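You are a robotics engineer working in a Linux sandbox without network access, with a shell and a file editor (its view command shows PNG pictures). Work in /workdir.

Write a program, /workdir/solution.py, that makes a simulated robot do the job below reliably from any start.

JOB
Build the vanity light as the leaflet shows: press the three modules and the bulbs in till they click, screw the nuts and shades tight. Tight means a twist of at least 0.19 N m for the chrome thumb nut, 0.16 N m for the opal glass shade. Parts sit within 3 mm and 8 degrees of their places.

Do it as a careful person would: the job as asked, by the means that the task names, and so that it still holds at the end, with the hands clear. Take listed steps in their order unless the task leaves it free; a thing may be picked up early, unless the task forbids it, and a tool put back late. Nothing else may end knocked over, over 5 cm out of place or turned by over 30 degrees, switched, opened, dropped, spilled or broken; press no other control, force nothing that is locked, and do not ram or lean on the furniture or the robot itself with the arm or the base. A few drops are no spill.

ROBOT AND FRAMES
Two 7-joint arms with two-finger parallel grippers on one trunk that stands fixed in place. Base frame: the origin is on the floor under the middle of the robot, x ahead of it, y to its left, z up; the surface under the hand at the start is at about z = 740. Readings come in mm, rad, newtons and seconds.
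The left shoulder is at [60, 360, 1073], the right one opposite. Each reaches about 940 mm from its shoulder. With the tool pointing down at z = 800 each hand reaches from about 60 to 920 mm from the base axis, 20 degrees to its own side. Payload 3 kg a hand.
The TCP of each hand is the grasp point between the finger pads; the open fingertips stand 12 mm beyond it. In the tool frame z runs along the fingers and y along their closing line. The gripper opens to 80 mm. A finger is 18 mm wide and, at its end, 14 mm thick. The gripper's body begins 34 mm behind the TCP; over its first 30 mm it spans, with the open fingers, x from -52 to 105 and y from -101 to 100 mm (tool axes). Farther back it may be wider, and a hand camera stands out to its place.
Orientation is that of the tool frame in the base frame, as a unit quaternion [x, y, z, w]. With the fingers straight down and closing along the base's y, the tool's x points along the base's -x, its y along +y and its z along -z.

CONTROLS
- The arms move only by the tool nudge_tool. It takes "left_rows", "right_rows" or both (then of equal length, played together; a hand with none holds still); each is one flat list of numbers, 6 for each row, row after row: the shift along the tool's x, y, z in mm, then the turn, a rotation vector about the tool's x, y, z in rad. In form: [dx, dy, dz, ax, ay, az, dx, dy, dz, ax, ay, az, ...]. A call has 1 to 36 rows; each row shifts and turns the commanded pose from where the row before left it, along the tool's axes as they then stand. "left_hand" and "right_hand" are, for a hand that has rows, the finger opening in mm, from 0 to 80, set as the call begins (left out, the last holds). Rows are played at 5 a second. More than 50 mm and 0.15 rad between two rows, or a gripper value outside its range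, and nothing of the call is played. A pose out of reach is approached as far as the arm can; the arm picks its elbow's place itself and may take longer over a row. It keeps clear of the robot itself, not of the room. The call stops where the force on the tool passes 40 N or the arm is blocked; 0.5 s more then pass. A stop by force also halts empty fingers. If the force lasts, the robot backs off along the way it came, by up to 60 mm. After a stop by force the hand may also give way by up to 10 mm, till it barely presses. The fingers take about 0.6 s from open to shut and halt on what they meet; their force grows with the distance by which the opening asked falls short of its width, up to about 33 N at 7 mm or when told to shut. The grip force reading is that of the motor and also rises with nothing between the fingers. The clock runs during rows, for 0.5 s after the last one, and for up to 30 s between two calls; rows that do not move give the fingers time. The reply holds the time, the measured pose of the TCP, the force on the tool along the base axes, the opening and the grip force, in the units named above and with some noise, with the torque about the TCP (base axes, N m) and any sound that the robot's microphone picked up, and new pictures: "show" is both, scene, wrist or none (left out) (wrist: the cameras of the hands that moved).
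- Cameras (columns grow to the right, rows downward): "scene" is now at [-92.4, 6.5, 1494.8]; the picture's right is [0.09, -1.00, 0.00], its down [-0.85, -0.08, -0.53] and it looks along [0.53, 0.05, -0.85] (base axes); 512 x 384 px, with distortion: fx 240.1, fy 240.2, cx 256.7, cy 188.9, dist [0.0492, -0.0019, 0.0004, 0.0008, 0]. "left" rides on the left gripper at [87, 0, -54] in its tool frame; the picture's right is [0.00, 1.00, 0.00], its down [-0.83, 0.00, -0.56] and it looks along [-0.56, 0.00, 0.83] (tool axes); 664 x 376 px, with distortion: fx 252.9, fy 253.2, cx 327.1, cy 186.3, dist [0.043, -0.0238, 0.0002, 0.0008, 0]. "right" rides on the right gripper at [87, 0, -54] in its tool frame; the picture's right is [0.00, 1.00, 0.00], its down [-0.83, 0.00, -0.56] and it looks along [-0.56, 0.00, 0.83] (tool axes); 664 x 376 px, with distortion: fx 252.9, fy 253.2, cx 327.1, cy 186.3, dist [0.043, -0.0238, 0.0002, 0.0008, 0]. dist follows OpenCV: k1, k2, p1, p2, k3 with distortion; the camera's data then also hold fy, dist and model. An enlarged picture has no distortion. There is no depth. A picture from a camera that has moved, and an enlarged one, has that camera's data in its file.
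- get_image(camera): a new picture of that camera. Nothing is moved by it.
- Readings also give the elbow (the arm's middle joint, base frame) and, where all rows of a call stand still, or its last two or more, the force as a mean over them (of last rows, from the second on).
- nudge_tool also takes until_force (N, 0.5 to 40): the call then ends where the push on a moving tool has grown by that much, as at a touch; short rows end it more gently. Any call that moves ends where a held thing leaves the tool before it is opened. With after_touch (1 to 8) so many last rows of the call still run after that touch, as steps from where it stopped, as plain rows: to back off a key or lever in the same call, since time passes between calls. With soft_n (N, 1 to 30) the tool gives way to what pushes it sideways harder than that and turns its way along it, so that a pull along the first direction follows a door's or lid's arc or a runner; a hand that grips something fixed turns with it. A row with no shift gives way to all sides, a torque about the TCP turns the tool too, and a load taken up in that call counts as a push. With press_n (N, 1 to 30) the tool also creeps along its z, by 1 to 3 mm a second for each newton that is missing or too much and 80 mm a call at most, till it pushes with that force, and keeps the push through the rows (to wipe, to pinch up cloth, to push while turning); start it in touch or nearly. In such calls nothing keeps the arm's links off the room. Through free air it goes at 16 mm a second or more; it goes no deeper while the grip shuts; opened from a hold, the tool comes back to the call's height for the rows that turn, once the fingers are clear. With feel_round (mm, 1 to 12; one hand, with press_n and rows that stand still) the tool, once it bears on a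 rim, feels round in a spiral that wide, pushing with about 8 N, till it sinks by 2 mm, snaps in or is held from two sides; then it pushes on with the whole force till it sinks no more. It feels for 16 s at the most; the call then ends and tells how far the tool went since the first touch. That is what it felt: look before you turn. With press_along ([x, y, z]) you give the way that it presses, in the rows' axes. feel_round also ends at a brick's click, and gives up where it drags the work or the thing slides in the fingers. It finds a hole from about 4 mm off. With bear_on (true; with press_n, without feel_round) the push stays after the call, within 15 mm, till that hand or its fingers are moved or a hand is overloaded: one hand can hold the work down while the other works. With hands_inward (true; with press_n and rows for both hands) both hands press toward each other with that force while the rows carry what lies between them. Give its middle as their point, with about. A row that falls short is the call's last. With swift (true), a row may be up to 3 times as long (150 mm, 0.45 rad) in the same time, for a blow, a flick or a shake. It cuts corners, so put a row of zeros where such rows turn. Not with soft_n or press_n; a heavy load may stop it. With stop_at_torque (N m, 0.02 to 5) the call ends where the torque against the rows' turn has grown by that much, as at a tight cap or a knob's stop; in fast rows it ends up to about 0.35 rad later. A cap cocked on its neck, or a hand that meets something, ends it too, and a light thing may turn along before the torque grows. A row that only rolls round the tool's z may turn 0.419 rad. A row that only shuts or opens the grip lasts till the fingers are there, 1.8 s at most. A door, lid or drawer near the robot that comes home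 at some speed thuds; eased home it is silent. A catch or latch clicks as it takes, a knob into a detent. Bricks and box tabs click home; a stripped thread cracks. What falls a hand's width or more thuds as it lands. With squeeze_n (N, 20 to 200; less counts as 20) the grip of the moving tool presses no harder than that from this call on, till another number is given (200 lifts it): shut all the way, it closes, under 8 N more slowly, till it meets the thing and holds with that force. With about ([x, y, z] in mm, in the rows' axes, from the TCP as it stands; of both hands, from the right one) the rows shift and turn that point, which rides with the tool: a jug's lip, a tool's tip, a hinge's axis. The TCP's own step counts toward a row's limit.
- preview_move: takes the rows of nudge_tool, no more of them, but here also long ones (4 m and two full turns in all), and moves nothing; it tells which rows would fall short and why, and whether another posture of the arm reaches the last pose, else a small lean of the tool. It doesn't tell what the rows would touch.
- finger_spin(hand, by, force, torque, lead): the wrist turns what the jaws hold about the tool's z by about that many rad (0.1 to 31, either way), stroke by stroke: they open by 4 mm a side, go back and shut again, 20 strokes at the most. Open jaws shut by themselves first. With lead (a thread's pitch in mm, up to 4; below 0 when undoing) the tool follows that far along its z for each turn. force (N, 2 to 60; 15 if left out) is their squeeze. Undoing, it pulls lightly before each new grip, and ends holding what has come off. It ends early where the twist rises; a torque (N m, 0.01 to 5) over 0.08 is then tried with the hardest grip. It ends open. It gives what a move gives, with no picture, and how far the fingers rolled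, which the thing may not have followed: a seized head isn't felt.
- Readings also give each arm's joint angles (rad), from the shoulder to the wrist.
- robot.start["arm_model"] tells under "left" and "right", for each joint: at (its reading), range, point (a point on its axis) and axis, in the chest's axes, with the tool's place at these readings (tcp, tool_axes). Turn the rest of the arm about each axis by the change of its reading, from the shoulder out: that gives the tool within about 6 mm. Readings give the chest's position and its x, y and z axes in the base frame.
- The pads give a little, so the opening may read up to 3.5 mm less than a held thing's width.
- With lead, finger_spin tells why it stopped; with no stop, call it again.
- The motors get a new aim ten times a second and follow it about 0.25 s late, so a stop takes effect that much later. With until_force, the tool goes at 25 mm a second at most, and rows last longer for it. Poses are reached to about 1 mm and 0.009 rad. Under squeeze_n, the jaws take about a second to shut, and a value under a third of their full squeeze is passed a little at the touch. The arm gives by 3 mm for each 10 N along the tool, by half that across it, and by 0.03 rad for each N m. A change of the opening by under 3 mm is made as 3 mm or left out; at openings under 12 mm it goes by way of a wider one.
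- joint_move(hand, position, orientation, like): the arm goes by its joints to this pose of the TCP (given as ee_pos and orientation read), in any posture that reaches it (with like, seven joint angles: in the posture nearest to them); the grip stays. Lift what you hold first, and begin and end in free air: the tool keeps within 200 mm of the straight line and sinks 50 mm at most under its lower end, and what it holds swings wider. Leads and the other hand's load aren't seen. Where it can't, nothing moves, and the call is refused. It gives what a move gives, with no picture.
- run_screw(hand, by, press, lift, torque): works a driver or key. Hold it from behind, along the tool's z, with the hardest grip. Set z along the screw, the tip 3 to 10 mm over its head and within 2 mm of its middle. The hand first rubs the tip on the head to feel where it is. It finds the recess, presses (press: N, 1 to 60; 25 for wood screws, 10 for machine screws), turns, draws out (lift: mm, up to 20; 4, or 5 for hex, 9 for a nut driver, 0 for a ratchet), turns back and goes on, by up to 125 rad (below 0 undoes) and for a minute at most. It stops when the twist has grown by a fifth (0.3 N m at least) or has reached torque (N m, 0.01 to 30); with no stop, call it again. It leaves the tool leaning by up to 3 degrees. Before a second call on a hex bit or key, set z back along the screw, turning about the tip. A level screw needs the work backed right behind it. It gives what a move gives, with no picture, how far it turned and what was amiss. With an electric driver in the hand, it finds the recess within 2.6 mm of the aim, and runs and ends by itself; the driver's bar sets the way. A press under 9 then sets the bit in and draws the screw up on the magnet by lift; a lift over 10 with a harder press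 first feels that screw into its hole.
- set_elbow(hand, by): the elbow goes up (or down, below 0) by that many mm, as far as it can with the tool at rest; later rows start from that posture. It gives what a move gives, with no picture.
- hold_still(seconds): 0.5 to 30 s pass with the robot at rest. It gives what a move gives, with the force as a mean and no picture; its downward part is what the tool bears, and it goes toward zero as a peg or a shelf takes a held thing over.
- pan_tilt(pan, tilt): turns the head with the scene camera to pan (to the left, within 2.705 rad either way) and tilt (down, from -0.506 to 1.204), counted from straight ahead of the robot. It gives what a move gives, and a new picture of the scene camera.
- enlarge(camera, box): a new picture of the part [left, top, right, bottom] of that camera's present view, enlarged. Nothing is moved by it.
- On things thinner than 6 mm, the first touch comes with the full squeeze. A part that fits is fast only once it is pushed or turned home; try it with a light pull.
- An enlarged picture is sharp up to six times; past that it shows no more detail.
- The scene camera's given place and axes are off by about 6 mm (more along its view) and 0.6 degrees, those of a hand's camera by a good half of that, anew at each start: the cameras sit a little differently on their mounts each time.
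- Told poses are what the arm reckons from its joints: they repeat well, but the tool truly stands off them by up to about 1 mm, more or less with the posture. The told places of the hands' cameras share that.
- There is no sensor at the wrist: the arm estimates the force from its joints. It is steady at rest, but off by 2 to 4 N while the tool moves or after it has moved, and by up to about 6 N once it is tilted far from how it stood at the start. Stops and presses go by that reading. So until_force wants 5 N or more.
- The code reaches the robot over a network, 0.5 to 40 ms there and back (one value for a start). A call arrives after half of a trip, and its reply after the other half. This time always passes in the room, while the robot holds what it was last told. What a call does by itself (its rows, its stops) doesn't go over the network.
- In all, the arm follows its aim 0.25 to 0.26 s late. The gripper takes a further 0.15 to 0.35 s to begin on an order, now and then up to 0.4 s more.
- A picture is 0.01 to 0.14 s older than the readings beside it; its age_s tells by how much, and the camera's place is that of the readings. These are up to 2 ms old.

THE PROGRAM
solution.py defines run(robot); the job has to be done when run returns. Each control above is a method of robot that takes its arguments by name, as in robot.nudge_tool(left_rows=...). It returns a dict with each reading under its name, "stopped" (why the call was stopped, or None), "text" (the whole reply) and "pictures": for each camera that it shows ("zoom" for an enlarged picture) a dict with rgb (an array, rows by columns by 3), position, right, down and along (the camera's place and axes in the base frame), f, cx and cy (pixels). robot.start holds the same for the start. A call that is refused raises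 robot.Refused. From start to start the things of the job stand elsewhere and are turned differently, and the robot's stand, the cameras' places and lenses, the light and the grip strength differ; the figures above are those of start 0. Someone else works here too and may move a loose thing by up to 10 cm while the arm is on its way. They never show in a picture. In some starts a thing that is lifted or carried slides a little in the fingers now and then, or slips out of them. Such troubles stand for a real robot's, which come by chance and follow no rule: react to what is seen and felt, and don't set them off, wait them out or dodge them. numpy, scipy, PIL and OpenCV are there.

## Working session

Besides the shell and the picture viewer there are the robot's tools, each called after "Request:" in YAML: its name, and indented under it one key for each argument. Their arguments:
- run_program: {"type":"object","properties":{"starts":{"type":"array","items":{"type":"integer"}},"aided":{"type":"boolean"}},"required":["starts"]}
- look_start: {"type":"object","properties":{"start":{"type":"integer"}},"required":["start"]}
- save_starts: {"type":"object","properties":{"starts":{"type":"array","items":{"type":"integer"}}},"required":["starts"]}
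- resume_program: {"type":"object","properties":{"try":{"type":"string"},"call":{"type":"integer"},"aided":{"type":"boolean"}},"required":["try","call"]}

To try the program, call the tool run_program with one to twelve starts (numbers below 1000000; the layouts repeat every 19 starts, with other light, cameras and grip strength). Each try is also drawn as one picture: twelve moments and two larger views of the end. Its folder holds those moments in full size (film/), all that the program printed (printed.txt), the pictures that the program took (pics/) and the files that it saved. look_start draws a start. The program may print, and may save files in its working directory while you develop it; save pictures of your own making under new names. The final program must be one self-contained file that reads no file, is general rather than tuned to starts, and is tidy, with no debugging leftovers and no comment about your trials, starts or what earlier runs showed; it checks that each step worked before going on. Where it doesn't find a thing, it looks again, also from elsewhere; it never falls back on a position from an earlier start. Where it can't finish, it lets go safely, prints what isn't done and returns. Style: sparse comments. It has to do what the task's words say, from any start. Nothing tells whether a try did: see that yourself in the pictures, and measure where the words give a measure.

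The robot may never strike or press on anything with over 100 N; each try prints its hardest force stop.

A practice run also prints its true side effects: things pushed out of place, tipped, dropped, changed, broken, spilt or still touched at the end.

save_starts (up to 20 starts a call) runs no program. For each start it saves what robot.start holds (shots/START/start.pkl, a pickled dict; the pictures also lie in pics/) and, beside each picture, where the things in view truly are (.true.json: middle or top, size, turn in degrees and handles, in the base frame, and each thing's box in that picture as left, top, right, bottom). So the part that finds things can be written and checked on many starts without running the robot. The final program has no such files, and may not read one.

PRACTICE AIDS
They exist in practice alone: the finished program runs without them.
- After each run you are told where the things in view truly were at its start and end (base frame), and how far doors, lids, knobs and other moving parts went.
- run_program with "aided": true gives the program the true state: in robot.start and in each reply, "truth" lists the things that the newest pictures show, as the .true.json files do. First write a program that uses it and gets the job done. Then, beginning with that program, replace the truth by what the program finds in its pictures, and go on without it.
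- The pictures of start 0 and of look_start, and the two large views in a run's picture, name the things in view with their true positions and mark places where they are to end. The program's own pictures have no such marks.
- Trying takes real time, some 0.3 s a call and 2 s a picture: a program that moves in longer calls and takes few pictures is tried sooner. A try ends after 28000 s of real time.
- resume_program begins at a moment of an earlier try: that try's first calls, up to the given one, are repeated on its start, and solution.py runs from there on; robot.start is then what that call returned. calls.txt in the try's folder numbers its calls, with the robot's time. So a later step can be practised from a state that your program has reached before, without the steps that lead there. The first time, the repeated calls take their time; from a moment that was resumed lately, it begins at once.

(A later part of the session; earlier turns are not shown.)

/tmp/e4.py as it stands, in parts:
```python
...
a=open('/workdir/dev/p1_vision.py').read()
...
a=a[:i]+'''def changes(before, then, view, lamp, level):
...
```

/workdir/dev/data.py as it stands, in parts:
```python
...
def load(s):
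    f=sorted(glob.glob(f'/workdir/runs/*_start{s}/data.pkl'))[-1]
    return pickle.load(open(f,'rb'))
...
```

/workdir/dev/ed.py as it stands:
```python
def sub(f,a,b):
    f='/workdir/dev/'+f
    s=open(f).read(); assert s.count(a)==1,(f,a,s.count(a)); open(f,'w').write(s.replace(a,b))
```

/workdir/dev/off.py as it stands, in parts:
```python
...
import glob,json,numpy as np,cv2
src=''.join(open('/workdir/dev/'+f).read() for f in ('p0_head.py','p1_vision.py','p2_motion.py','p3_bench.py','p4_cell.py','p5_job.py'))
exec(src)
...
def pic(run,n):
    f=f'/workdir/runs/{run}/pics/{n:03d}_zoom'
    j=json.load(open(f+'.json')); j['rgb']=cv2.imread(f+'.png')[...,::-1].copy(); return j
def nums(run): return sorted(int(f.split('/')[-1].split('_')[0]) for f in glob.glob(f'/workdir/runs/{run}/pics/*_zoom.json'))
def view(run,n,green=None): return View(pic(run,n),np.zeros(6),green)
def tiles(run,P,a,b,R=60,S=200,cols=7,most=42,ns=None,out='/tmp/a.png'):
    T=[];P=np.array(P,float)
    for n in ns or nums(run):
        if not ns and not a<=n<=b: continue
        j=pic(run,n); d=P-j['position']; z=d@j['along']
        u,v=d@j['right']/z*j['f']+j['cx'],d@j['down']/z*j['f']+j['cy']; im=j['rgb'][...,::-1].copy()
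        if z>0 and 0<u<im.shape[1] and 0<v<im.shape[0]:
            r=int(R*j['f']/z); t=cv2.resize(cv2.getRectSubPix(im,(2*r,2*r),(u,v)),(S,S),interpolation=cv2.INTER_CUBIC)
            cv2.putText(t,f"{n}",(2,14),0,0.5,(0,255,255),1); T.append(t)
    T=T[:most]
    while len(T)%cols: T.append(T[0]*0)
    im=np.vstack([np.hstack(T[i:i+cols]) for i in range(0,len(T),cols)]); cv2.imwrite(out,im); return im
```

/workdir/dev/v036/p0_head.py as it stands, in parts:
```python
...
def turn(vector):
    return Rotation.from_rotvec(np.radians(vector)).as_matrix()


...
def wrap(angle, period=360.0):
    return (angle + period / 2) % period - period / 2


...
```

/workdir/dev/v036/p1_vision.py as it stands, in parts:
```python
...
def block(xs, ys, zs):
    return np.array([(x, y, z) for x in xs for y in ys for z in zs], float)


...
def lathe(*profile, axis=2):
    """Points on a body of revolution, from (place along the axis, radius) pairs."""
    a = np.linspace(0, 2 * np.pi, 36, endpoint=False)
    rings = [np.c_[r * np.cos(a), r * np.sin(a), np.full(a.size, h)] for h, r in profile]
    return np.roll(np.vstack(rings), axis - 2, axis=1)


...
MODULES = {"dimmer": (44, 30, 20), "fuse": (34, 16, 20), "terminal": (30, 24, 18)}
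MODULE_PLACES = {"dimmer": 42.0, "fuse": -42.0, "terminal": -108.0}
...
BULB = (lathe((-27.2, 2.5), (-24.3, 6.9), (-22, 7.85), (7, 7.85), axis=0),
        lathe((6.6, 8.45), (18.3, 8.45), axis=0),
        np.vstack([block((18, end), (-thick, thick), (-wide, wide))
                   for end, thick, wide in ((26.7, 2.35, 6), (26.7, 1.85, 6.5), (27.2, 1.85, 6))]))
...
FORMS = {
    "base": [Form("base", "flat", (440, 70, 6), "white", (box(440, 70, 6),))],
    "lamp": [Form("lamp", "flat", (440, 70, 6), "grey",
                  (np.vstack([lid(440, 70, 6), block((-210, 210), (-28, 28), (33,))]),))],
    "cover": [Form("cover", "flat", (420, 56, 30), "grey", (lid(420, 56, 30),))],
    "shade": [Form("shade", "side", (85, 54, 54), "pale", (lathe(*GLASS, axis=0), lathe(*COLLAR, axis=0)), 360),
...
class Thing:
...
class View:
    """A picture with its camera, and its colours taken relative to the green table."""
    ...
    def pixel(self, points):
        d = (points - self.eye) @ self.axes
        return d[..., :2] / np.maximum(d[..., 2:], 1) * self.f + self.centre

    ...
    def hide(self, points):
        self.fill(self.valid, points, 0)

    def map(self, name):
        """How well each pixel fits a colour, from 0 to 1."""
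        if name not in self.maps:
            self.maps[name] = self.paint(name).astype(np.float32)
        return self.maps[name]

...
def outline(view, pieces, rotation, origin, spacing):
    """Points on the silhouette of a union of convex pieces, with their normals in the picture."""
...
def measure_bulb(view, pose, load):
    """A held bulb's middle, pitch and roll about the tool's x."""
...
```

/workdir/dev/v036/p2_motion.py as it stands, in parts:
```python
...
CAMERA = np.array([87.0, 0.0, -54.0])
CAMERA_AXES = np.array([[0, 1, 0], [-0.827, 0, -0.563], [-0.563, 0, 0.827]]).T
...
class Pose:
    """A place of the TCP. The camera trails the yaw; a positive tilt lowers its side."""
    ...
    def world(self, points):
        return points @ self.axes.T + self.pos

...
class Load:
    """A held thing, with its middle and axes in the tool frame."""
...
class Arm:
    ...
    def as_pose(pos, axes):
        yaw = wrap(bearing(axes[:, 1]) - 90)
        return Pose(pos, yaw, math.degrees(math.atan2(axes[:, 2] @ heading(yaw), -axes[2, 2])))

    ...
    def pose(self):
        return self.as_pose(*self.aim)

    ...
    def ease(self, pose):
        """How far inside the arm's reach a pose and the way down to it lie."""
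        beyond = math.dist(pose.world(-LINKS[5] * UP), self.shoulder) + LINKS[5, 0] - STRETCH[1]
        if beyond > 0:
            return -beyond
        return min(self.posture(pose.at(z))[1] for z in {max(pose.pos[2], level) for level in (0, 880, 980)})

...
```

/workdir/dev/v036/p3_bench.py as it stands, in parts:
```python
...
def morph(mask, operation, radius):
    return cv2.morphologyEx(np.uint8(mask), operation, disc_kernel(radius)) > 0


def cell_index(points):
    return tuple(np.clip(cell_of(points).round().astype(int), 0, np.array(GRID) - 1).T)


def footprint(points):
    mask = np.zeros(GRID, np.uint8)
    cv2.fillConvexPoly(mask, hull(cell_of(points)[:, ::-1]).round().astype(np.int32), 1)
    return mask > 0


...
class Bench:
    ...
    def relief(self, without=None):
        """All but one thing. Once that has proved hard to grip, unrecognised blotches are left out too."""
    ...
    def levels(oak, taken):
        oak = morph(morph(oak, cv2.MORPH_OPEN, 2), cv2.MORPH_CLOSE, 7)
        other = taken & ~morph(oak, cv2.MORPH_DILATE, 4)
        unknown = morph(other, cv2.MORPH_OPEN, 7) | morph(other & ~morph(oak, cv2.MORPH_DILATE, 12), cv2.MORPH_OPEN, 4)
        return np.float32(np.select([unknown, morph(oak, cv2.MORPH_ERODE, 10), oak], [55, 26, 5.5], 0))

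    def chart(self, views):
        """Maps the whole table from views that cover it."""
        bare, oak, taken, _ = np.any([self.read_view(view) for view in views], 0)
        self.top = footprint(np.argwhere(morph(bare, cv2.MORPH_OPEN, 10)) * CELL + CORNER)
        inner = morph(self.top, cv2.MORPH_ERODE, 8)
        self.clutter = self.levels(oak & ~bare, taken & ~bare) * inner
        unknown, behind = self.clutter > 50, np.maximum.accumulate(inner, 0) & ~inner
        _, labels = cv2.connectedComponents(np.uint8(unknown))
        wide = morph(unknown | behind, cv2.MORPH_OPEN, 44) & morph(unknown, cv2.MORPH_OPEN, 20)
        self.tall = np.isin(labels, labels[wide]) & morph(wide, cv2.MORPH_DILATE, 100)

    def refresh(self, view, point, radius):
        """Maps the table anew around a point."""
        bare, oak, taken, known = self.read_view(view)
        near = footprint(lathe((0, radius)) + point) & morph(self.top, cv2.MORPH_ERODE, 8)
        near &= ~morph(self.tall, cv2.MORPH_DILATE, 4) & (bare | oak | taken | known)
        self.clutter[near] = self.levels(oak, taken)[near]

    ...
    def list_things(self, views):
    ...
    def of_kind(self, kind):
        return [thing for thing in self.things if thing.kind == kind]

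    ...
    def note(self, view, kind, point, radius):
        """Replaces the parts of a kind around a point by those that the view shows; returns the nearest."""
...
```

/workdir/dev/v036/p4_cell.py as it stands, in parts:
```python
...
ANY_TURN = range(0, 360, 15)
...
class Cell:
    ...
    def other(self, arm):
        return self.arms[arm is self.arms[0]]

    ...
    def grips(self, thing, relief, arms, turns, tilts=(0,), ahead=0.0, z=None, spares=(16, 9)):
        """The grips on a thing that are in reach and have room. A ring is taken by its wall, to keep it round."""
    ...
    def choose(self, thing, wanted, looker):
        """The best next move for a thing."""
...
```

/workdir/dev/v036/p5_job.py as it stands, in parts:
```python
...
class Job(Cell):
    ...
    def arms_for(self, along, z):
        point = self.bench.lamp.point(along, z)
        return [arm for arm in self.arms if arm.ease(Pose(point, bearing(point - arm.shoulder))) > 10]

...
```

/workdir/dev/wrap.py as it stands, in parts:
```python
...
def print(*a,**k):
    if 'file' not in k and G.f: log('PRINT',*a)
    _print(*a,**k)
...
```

View /tmp/a.png

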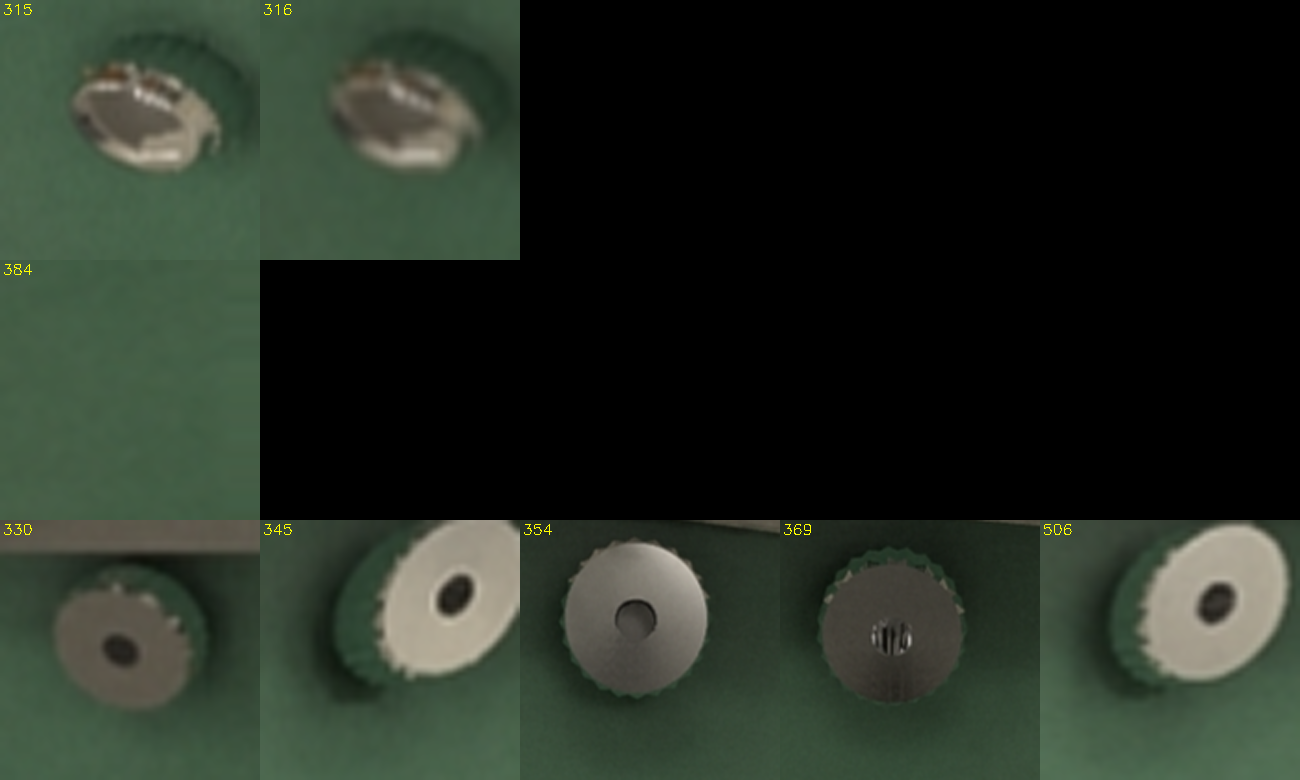

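```bash
cd /workdir/dev; cat > seq.py <<'E'
"""seq.py RUN a b [step] : contact sheet of the zoom pictures in a call range"""
import sys
from off import *
R=sys.argv[1]; a,b=int(sys.argv[2]),int(sys.argv[3])
calls={int(l.split()[0]):l.split()[1] for l in open(f'/workdir/runs/{R}/calls.txt')}
T=[]
for n in nums(R):
    if a<=n<=b:
        j=pic(R,n); im=cv2.resize(j['rgb'][...,::-1],(266,150),interpolation=cv2.INTER_AREA)
        p=np.array(j['position']); al=np.array(j['along']); c=p+al*(748-p[2])/al[2]
        cv2.putText(im,f"{n} t{calls[n][:-2]} {c[0]:.0f},{c[1]:.0f}",(2,12),0,0.42,(0,255,255),1); T.append(im)
print(len(T)); T=T[:48]
while len(T)%6: T.append(T[0]*0)
cv2.imwrite('/tmp/a.png',np.vstack([np.hstack(T[i:i+6]) for i in range(0,len(T),6)]))
E
python3 seq.py 036_start59 520 900
```

```text
52
```

View /tmp/a.png

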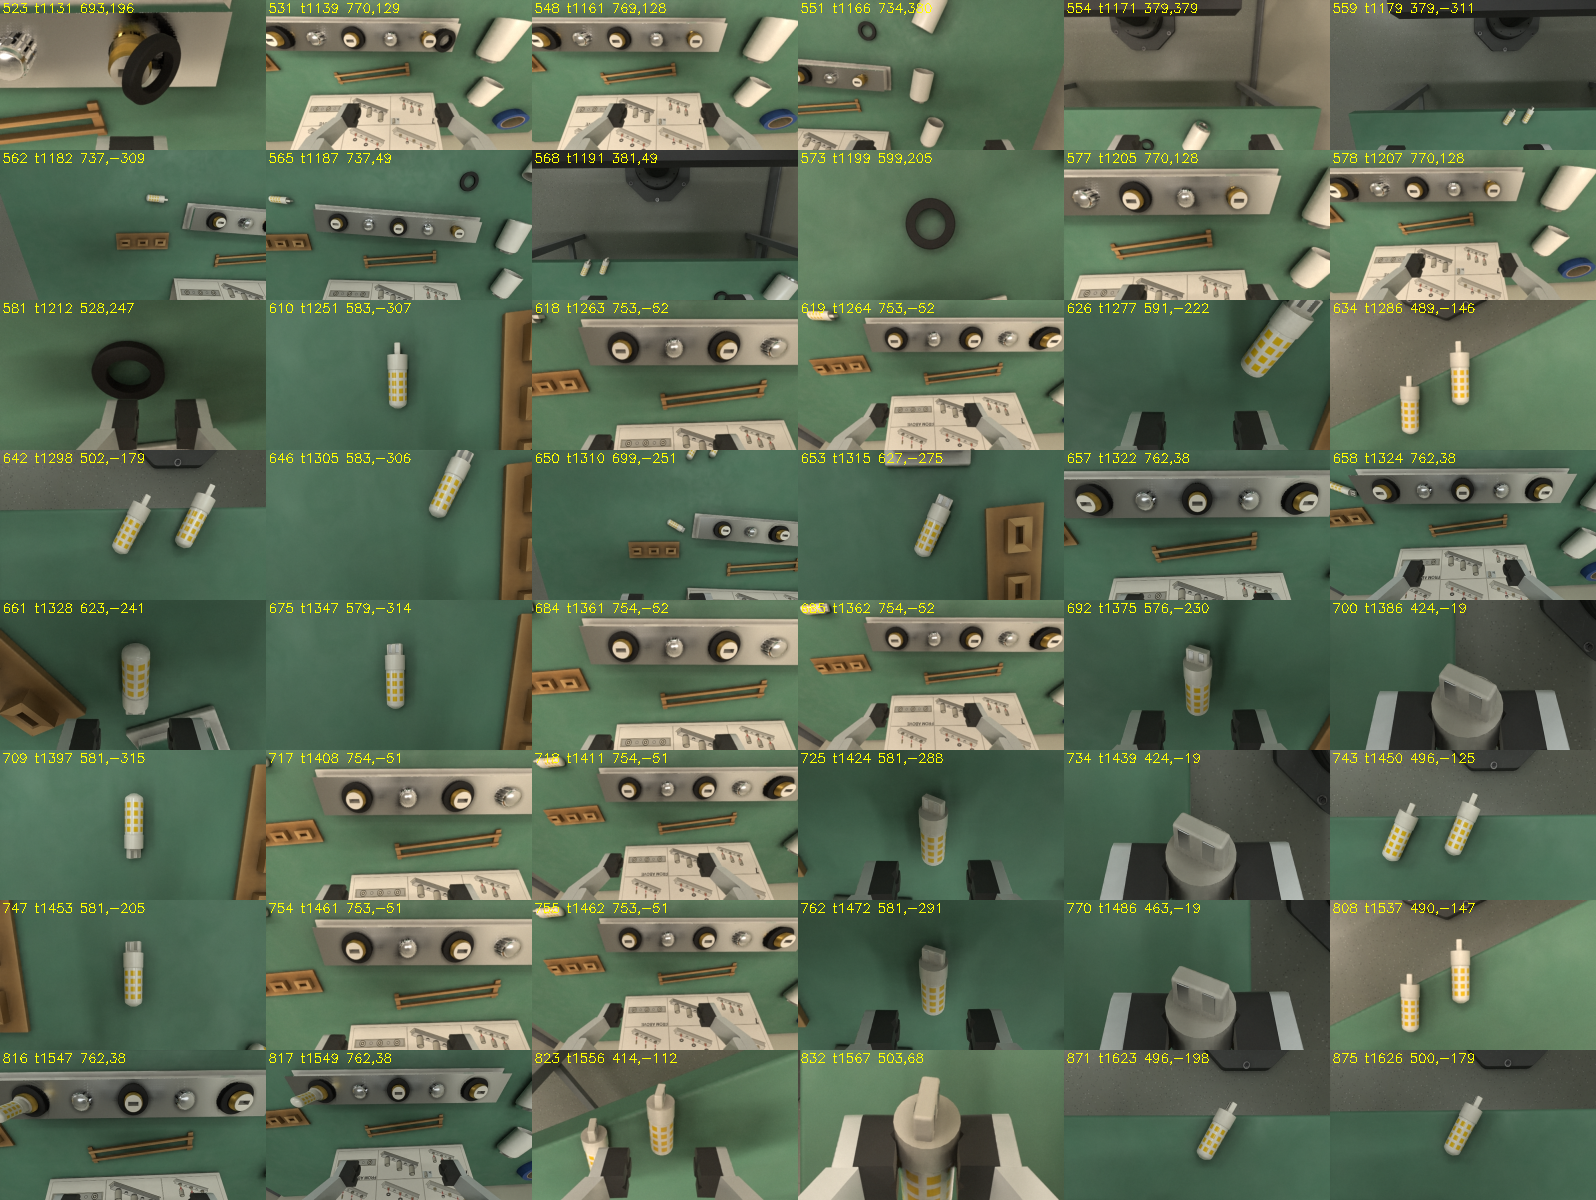

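```bash
cd /workdir/dev; cat >> off.py <<'E'
def tool_pose(j):
    u,_,vt=np.linalg.svd(np.c_[j['right'],j['down'],j['along']]); A=u@vt
    axes=A@CAMERA_AXES.T; u,_,vt=np.linalg.svd(axes); axes=u@vt
    return np.array(j['position'])-axes@CAMERA,axes
def mask_fingers(v,pos,axes,gap,show_load=False):
    inner=gap/2-(0 if show_load else 2)
    finger=np.vstack([block((-11,11),(inner,inner+19),(13.5,-8)),block((-15,15),(inner,inner+34),(-34,))])
    for p in (finger,finger*(1,-1,1)): v.hide(p@axes.T+pos)
E
python3 - <<'E'
from off import *
R='036_start59'
ns=nums(R); print(ns[:14])
g=view(R,ns[2]).green
rows=[]
for n in (700,734,770,832):
    j=pic(R,n); pos,axes=tool_pose(j); pose=Arm.as_pose(pos,axes); v=view(R,n,g); mask_fingers(v,pos,axes,15.6,True)
    print(n,pose.pos,pose.yaw,pose.tilt,v.green,g)
    r=measure_bulb(v,pose,Load(None,np.array([-8,0,5.8]),None)); print(r)
    im=j['rgb'][...,::-1].copy(); m=cv2.cvtColor(np.uint8(255*v.map('bulb')*(0.5+0.5*v.valid)),cv2.COLOR_GRAY2BGR)
    rot=pose.axes@turn([0,r[1],0])@turn([r[2],0,0]); pts,_=outline(v,BULB,rot,pose.world(r[0]),3)
    for u in v.pixel(pts@rot.T+pose.world(r[0])): cv2.circle(im,tuple(int(x) for x in u),1,(0,0,255),-1)
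    rows.append(np.hstack([im,m]))
cv2.imwrite('/tmp/a.png',cv2.resize(np.vstack(rows),None,fx=0.8,fy=0.8))
E
```

```text
[6, 9, 15, 19, 22, 26, 30, 33, 38, 42, 50, 53, 58, 62]
700 [423.6  23.5 879.5] 90.25228368334865 -34.670112171203705 [-0.3 -0.2  4.5] [-0.4 -0.2  4.6]
(array([-9.8,  0. ,  5.3]), np.float64(0.9123254959836378), np.float64(17.173466807739743), np.float64(0.29082254259674634))
734 [424.8  24.  880. ] 90.05621011976996 -35.04820100722056 [-0.3 -0.2  4.6] [-0.4 -0.2  4.6]
(array([-9.2,  0. ,  5.4]), np.float64(0.7689540667108707), np.float64(0.4285816928555164), np.float64(0.26492679072724384))
770 [463.9  24.  880. ] 89.9095058376671 -34.751133991152834 [-0.3 -0.2  4.6] [-0.4 -0.2  4.6]
(array([-9.9,  0. ,  5. ]), np.float64(1.0538624080837495), np.float64(-30.665498014709684), np.float64(0.0999997755489656))
832 [503.1  24.3 848.1] -90.05378872962049 -35.22576079636263 [-0.4 -0.2  4.6] [-0.4 -0.2  4.6]
(array([-5.9,  0. ,  6.3]), np.float64(-1.8485833159749891), np.float64(-3.345300478825237), np.float64(0.3480335995367227))
```

View /tmp/a.png

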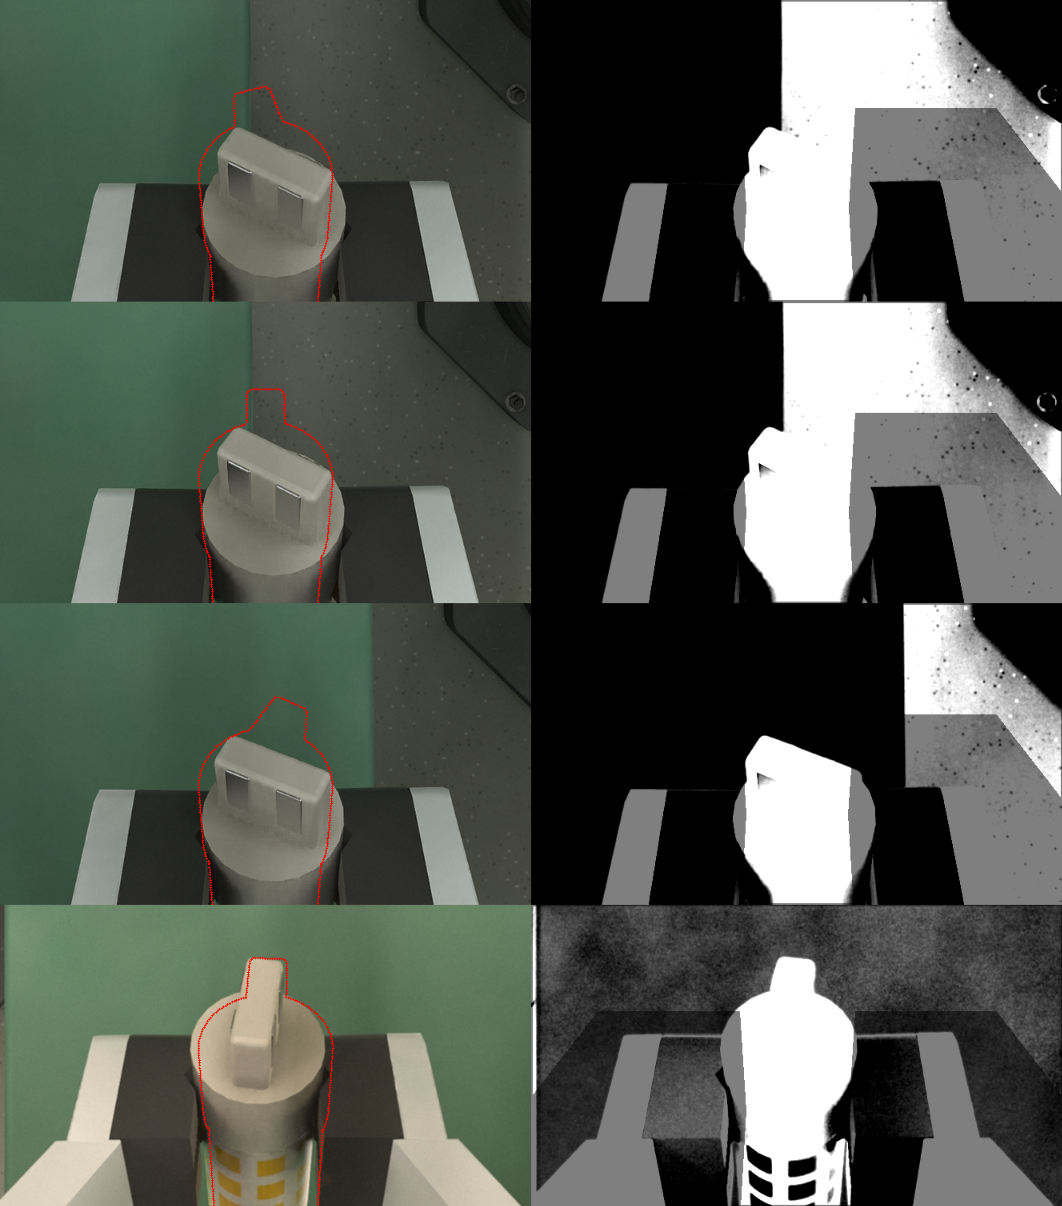

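```bash
cd /workdir/dev; cat t10.py | head -50; ls ../shots | head -30 | tr '\n' ' '; python3 seq.py 036_start68 360 700
```

```text
from vis import *
import time
class R:
    start=pickle.load(open('../shots/0/start.pkl','rb'))
def last_state(run,n): return max((f for f in glob.glob(f'/workdir/runs/{run}/state_*.pkl') if int(f.split('_')[-1][:-4])<=n),key=lambda f:int(f.split('_')[-1][:-4]))
def d_pose(p): return p and f"{p.pos} y{wrap(p.yaw):.0f} t{p.tilt:.0f}"
def wanted(j,k,along=0):
    if k in MODULES: return partial(j.grips,arms=j.arms_for(MODULE_PLACES[k],770),turns=(0,180))
    if k=='cover': return partial(j.grips,arms=j.arms_for(0,776),turns=(0,180))
    if k=='bulb': return partial(j.grips,arms=[j.other(a) for a in j.arms_for(along,835)],turns=(180,),ahead=-8)
    return partial(j.grips,arms=j.arms_for(along,800),turns=ANY_TURN)
if __name__=='__main__':
  for run,n,k in (('024_start6',311,'ring'),('024_start0',408,'bulb')):
    j=Job(R); b=j.bench=bench_of(last_state(run,n)); V=runviews(run); n=max(m for m in V if m<=n); v=view(V[n]); p=V[n]['point']
    t=b.note(v,k,p,45); b.refresh(v,p,130); t0=time.time(); print(t.pos,t.yaw)
    try: p=j.choose(t,wanted(j,k),j.arms[1]); print(p.arm.name,d_pose(p.grip),p.opening,p.room,d_pose(p.place),time.time()-t0)
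    except Trouble as e: print(e,time.time()-t0)
0 1 10 11 12 13 14 15 16 17 18 2 3 4 5 6 7 8 9 62
```

View /tmp/a.png

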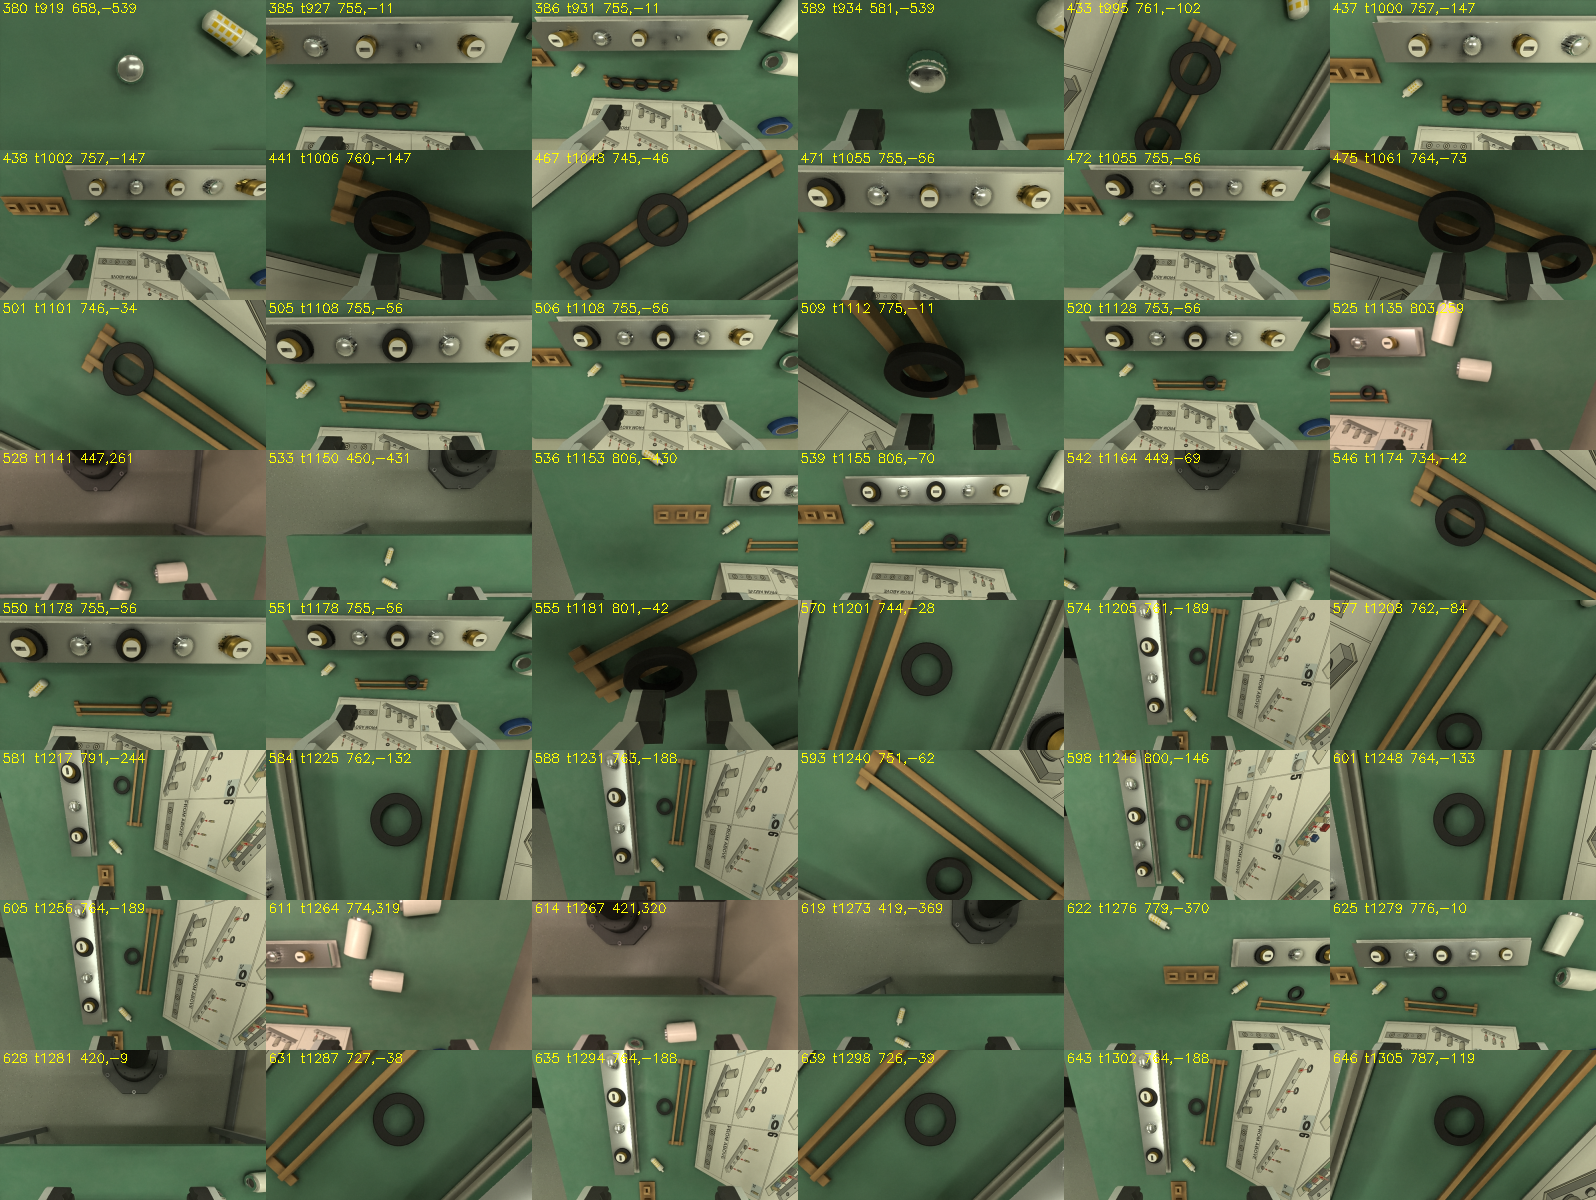

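```bash
cd /workdir/dev; cat >> off.py <<'E'
import pickle,time
class RB:
    start=pickle.load(open('/workdir/shots/0/start.pkl','rb'))
    class Refused(Exception): pass
def d_pose(p): return p and f"{p.pos} y{wrap(p.yaw):.0f} t{p.tilt:.0f}"
def d_plan(p): return f"{p.arm.name} {d_pose(p.grip)} open {p.opening:.0f} room {p.room} worth {p.worth:.1f} -> {d_pose(p.place)}"
def wanted(j,k,along=0):
    if k in MODULES: return partial(j.grips,arms=j.arms_for(MODULE_PLACES[k],770),turns=(0,180))
    if k=='cover': return partial(j.grips,arms=j.arms_for(0,776),turns=(0,180))
    if k=='bulb': return partial(j.grips,arms=[j.other(a) for a in j.arms_for(along,835)],turns=(180,),ahead=-8)
    return partial(j.grips,arms=j.arms_for(along,800),turns=ANY_TURN)
def mview(run,n,gap=80,green=None):
    j=pic(run,n); v=View(j,np.zeros(6),green); mask_fingers(v,*tool_pose(j),gap); return v
def rebuild(run,survey,lamp,want,covered=True):
    j=Job(RB); b=j.bench; b.lamp=Thing(FORMS['base'][0],np.array([lamp[0],lamp[1],743.]),lamp[2]); b.covered=covered
    b.wanted={k:want.get(k,0) for k in b.wanted}
    V=[mview(run,n) for n in survey]; b.chart(V); b.list_things(V); b.chart(V); return j
def show_map(b,without=None,centre=None,R=300,out='/tmp/a.png'):
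    h=b.relief(without).heights; im=cv2.applyColorMap(np.uint8(np.clip(np.sqrt(h)*15,0,255)),cv2.COLORMAP_JET); im[~b.top&(h==0)]=0
    if centre is not None:
        i,k=cell_index(np.array(centre)); r=int(R/2); im=im[max(i-r,0):i+r,max(k-r,0):k+r]
    im=cv2.resize(im[::-1,::-1],None,fx=2,fy=2,interpolation=cv2.INTER_NEAREST); cv2.imwrite(out,im); return im
E
python3 - <<'E'
from off import *
R='036_start59'
j=rebuild(R,[551,554,559,562,565,568],(653,49,85),dict(bulb=3,shade=3)); b=j.bench
print([(t.kind,t.pos,round(t.yaw),round(t.score,2)) for t in b.things])
ims=[]
for n,p in ((634,(439,-125,748)),(642,(444,-180,748)),(743,(439,-125,748))):
    v=mview(R,n,32,view(R,15).green); p=np.array(p,float); t=b.note(v,'bulb',p,45); b.refresh(v,p,130); print(n,t.pos,t.yaw,t.score)
    rel=b.relief(without=t)
    for al in (-150,0,150):
        print(al,[a.name for a in j.arms_for(al,835)],[d_plan(p) for p in wanted(j,'bulb',al)(t,rel)][:2])
    print([(a.name,round(a.ease(Pose(t.pos,t.yaw+180)))) for a in j.arms])
    try: print(d_plan(j.choose(t,wanted(j,'bulb',-150),j.arms[1])))
    except Exception as e: print('EX',repr(e))
    ims.append(show_map(b,t,p,200))
cv2.imwrite('/tmp/a.png',np.hstack([i[:340] for i in ims]))
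E
```

```text
[('shade', array([836.8, 381.8, 767. ]), 160, 0.84), ('shade', array([686.2, 352.5, 767. ]), -13, 0.81), ('bulb', array([ 444.1, -122.9,  748.3]), 155, 1.05), ('bulb', array([ 453.8, -183.4,  748.3]), 154, 0.86), ('bulb', array([ 593. , -256.8,  748.3]), 84, 0.79)]
634 [ 438.2 -125.7  748.3] 154.92755560527803 0.7362964400701705
-150 ['left', 'right'] ['right [ 431.  -122.3  757.9] y-25 t0 open 33 room 6 worth -0.6 -> None', 'right [ 431.  -122.3  757.9] y-25 t0 open 26 room 6 worth -3.4 -> None']
0 ['left', 'right'] ['right [ 431.  -122.3  757.9] y-25 t0 open 33 room 6 worth -0.6 -> None', 'right [ 431.  -122.3  757.9] y-25 t0 open 26 room 6 worth -3.4 -> None']
150 ['left'] ['right [ 431.  -122.3  757.9] y-25 t0 open 33 room 6 worth -0.6 -> None', 'right [ 431.  -122.3  757.9] y-25 t0 open 26 room 6 worth -3.4 -> None']
[('left', 76), ('right', 19)]
right [ 431.  -122.3  757.9] y-25 t0 open 33 room 6 worth -0.6 -> None
642 [ 448.6 -179.7  748.3] 150.8102779348843 0.5862533911590457
-150 ['left', 'right'] []
0 ['left', 'right'] []
150 ['left'] []
[('left', 95), ('right', 14)]
right [ 448.6 -179.7  757.9] y76 t0 open 77 room 2 worth -14.1 -> [520.  -20.  757.9] y-14 t0
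743 [ 443.1 -125.4  748.3] 154.68173625880036 0.6095286416352436
-150 ['left', 'right'] []
0 ['left', 'right'] []
150 ['left'] []
[('left', 77), ('right', 21)]
EX Trouble('there was no room to grip the bulb')
```

View /tmp/a.png

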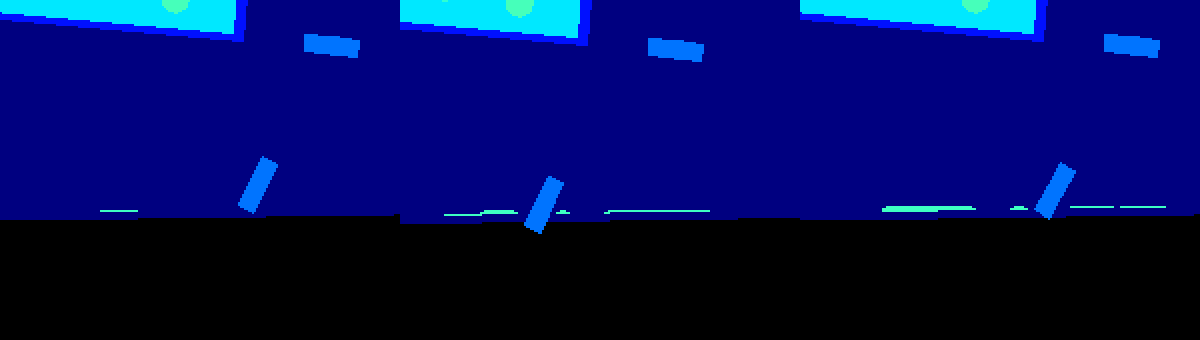

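```bash
cd /workdir/dev; python3 - <<'E'
from ed import sub
sub('p3_bench.py','self.clutter = self.levels(oak & ~bare, taken & ~bare) * inner','self.clutter = self.levels(oak & ~bare & inner, taken & ~bare & inner)')
sub('p3_bench.py','''        near = footprint(lathe((0, radius)) + point) & morph(self.top, cv2.MORPH_ERODE, 8)
        near &= ~morph(self.tall, cv2.MORPH_DILATE, 4) & (bare | oak | taken | known)
        self.clutter[near] = self.levels(oak, taken)[near]''','''        inner = morph(self.top, cv2.MORPH_ERODE, 8)
        near = footprint(lathe((0, radius)) + point) & ~morph(self.tall, cv2.MORPH_DILATE, 4)
        near &= bare | oak | taken | known
        self.clutter[near] = self.levels(oak & inner, taken & inner)[near]''')
E
python3 - <<'E'
from off import *
R='036_start59'
j=rebuild(R,[551,554,559,562,565,568],(653,49,85),dict(bulb=3,shade=3)); b=j.bench
for n,p in ((634,(439,-125,748)),(642,(444,-180,748)),(743,(439,-125,748)),(871,(444,-180,748)),(875,(444,-180,748))):
    v=mview(R,n,32,view(R,15).green); p=np.array(p,float); t=b.note(v,'bulb',p,45); b.refresh(v,p,130); print(n,t.pos,t.yaw,t.score)
    try: print(d_plan(j.choose(t,wanted(j,'bulb',-150),j.arms[1])))
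    except Exception as e: print('EX',repr(e))
R='036_start68'
j=rebuild(R,[611,614,619,622,625,628],(646,-59,90.5),dict(bulb=3,shade=3,ring=1)); b=j.bench
print([(t.kind,t.pos,round(t.yaw),round(t.score,2)) for t in b.things]); ims=[]
print([n for n in nums(R) if n>640][:12])
for n in (570,631,646):
    p=b.of_kind('ring')[0].pos
    v=mview(R,n,20,view(R,15).green);t=b.note(v,'ring',p,45); b.refresh(v,p,130); print(n,t.pos,t.form.lift,t.score)
    rel=b.relief(without=t)
    print([a.name for a in j.arms_for(150,784)],[d_plan(p) for p in wanted(j,'ring',150)(t,rel)][:2])
    print([d_plan(p) for p in j.grips(t,rel,j.arms,ANY_TURN,(0,15,-15))][:12])
    try: print(d_plan(j.choose(t,wanted(j,'ring',150),j.arms[1])))
    except Exception as e: print('EX',repr(e))
    ims.append(show_map(b,t,p,220))
cv2.imwrite('/tmp/a.png',np.hstack([i for i in ims]))
E
```

```text
634 [ 438.2 -125.7  748.3] 154.92755560527803 0.7362964400701705
right [ 431.  -122.3  754.1] y-25 t0 open 33 room 10 worth 12.6 -> None
642 [ 448.6 -179.7  748.3] 150.8102779348843 0.5862533911590457
right [ 441.6 -175.8  754.1] y-29 t0 open 26 room 6 worth 4.9 -> None
743 [ 443.1 -125.4  748.3] 154.68173625880036 0.6095286416352436
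right [ 435.9 -121.9  754.1] y-25 t0 open 33 room 4 worth 6.8 -> None
871 [ 448.5 -179.4  748.3] 151.09517638664443 0.5844062541714367
right [ 441.5 -175.5  754.1] y-29 t0 open 33 room 4 worth 5.7 -> None
875 [ 448.6 -179.7  748.3] 151.23727886452934 0.5888592158479125
right [ 441.6 -175.9  754.1] y-29 t0 open 33 room 4 worth 5.7 -> None
[('shade', array([600. , 224.5, 767. ]), 163, 0.82), ('shade', array([528.3, 362.5, 767. ]), -84, 0.71), ('shade', array([711.4, 286. , 767. ]), -98, 0.61), ('bulb', array([ 737.8, -252.1,  748.3]), -50, 0.88), ('bulb', array([ 573.7, -459.1,  748.3]), 58, 0.87), ('bulb', array([ 486.4, -460.2,  748.3]), -17, 0.84), ('ring', array([758.9, -80.8, 744. ]), 35, 0.88)]
[643, 646, 650, 654, 657, 661, 664, 668, 671, 675, 679, 682]
570 [764.9 -81.  744. ] 0 0.9998174516691102
['left', 'right'] ['right [765.1 -64.6 754.5] y-0 t0 open 19 room 2 worth -1.3 -> None', 'right [760.8 -65.1 754.5] y15 t0 open 19 room 2 worth -0.6 -> None']
['right [765.1 -64.6 754.5] y-0 t0 open 19 room 2 worth -1.3 -> None', 'right [760.8 -65.1 754.5] y15 t0 open 19 room 2 worth -0.6 -> None', 'right [756.9 -66.7 754.5] y30 t0 open 19 room 16 worth 10.1 -> None', 'right [753.4 -69.3 754.5] y45 t0 open 19 room 16 worth 10.9 -> None', 'right [749.1 -85.1 754.5] y105 t0 open 19 room 6 worth 5.5 -> None', 'right [750.7 -89.1 754.5] y120 t0 open 19 room 6 worth 5.4 -> None', 'right [753.3 -92.5 754.5] y135 t0 open 19 room 10 worth 9.2 -> None', 'right [756.6 -95.2 754.5] y150 t0 open 19 room 4 worth 3.0 -> None', 'right [773.2 -66.9 754.5] y-30 t0 open 19 room 4 worth -1.0 -> None', 'right [769.3 -65.2 754.5] y-15 t0 open 19 room 2 worth -2.2 -> None']
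right [753.4 -69.3 754.5] y45 t0 open 19 room 16 worth 10.9 -> None
631 [765.5 -79.6 744. ] 0 0.999512703054481
['left', 'right'] ['right [766.  -63.2 754.5] y-2 t0 open 19 room 2 worth -1.6 -> None', 'right [761.7 -63.6 754.5] y13 t0 open 19 room 2 worth -0.9 -> None']
['right [766.  -63.2 754.5] y-2 t0 open 19 room 2 worth -1.6 -> None', 'right [761.7 -63.6 754.5] y13 t0 open 19 room 2 worth -0.9 -> None', 'right [757.7 -65.2 754.5] y28 t0 open 19 room 16 worth 9.9 -> None', 'right [754.3 -67.7 754.5] y43 t0 open 19 room 16 worth 10.6 -> None', 'right [749.6 -83.4 754.5] y103 t0 open 19 room 2 worth 1.5 -> None', 'right [751.1 -87.4 754.5] y118 t0 open 19 room 6 worth 5.4 -> None', 'right [753.6 -90.8 754.5] y133 t0 open 19 room 6 worth 5.2 -> None', 'right [756.9 -93.5 754.5] y148 t0 open 19 room 4 worth 3.0 -> None', 'right [774.1 -65.6 754.5] y-32 t0 open 19 room 6 worth 0.7 -> None', 'right [770.2 -63.9 754.5] y-17 t0 open 19 room 2 worth -2.5 -> None']
right [754.3 -67.7 754.5] y43 t0 open 19 room 16 worth 10.6 -> None
646 [758.7 -77.5 744. ] 0 0.9714547050310562
['left', 'right'] ['right [760.7 -61.3 754.5] y-7 t0 open 19 room 2 worth -0.8 -> None', 'right [756.4 -61.3 754.5] y8 t0 open 19 room 2 worth -0.0 -> None']
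['right [760.7 -61.3 754.5] y-7 t0 open 19 room 2 worth -0.8 -> None', 'right [756.4 -61.3 754.5] y8 t0 open 19 room 2 worth -0.0 -> None', 'right [752.3 -62.4 754.5] y23 t0 open 19 room 6 worth 4.7 -> None', 'right [748.6 -64.6 754.5] y38 t0 open 19 room 16 worth 11.5 -> None', 'right [745.6 -67.7 754.5] y53 t0 open 19 room 6 worth 6.0 -> None', 'right [743.6 -83.9 754.5] y113 t0 open 19 room 4 worth 3.5 -> None', 'right [748.8 -90.6 754.5] y143 t0 open 19 room 10 worth 9.2 -> None', 'right [752.5 -92.7 754.5] y158 t0 open 19 room 4 worth 3.0 -> None', 'right [768.6 -64.5 754.5] y-37 t0 open 19 room 2 worth -2.4 -> None', 'right [764.9 -62.3 754.5] y-22 t0 open 19 room 2 worth -1.7 -> None']
right [748.6 -64.6 754.5] y38 t0 open 19 room 16 worth 11.5 -> None
```

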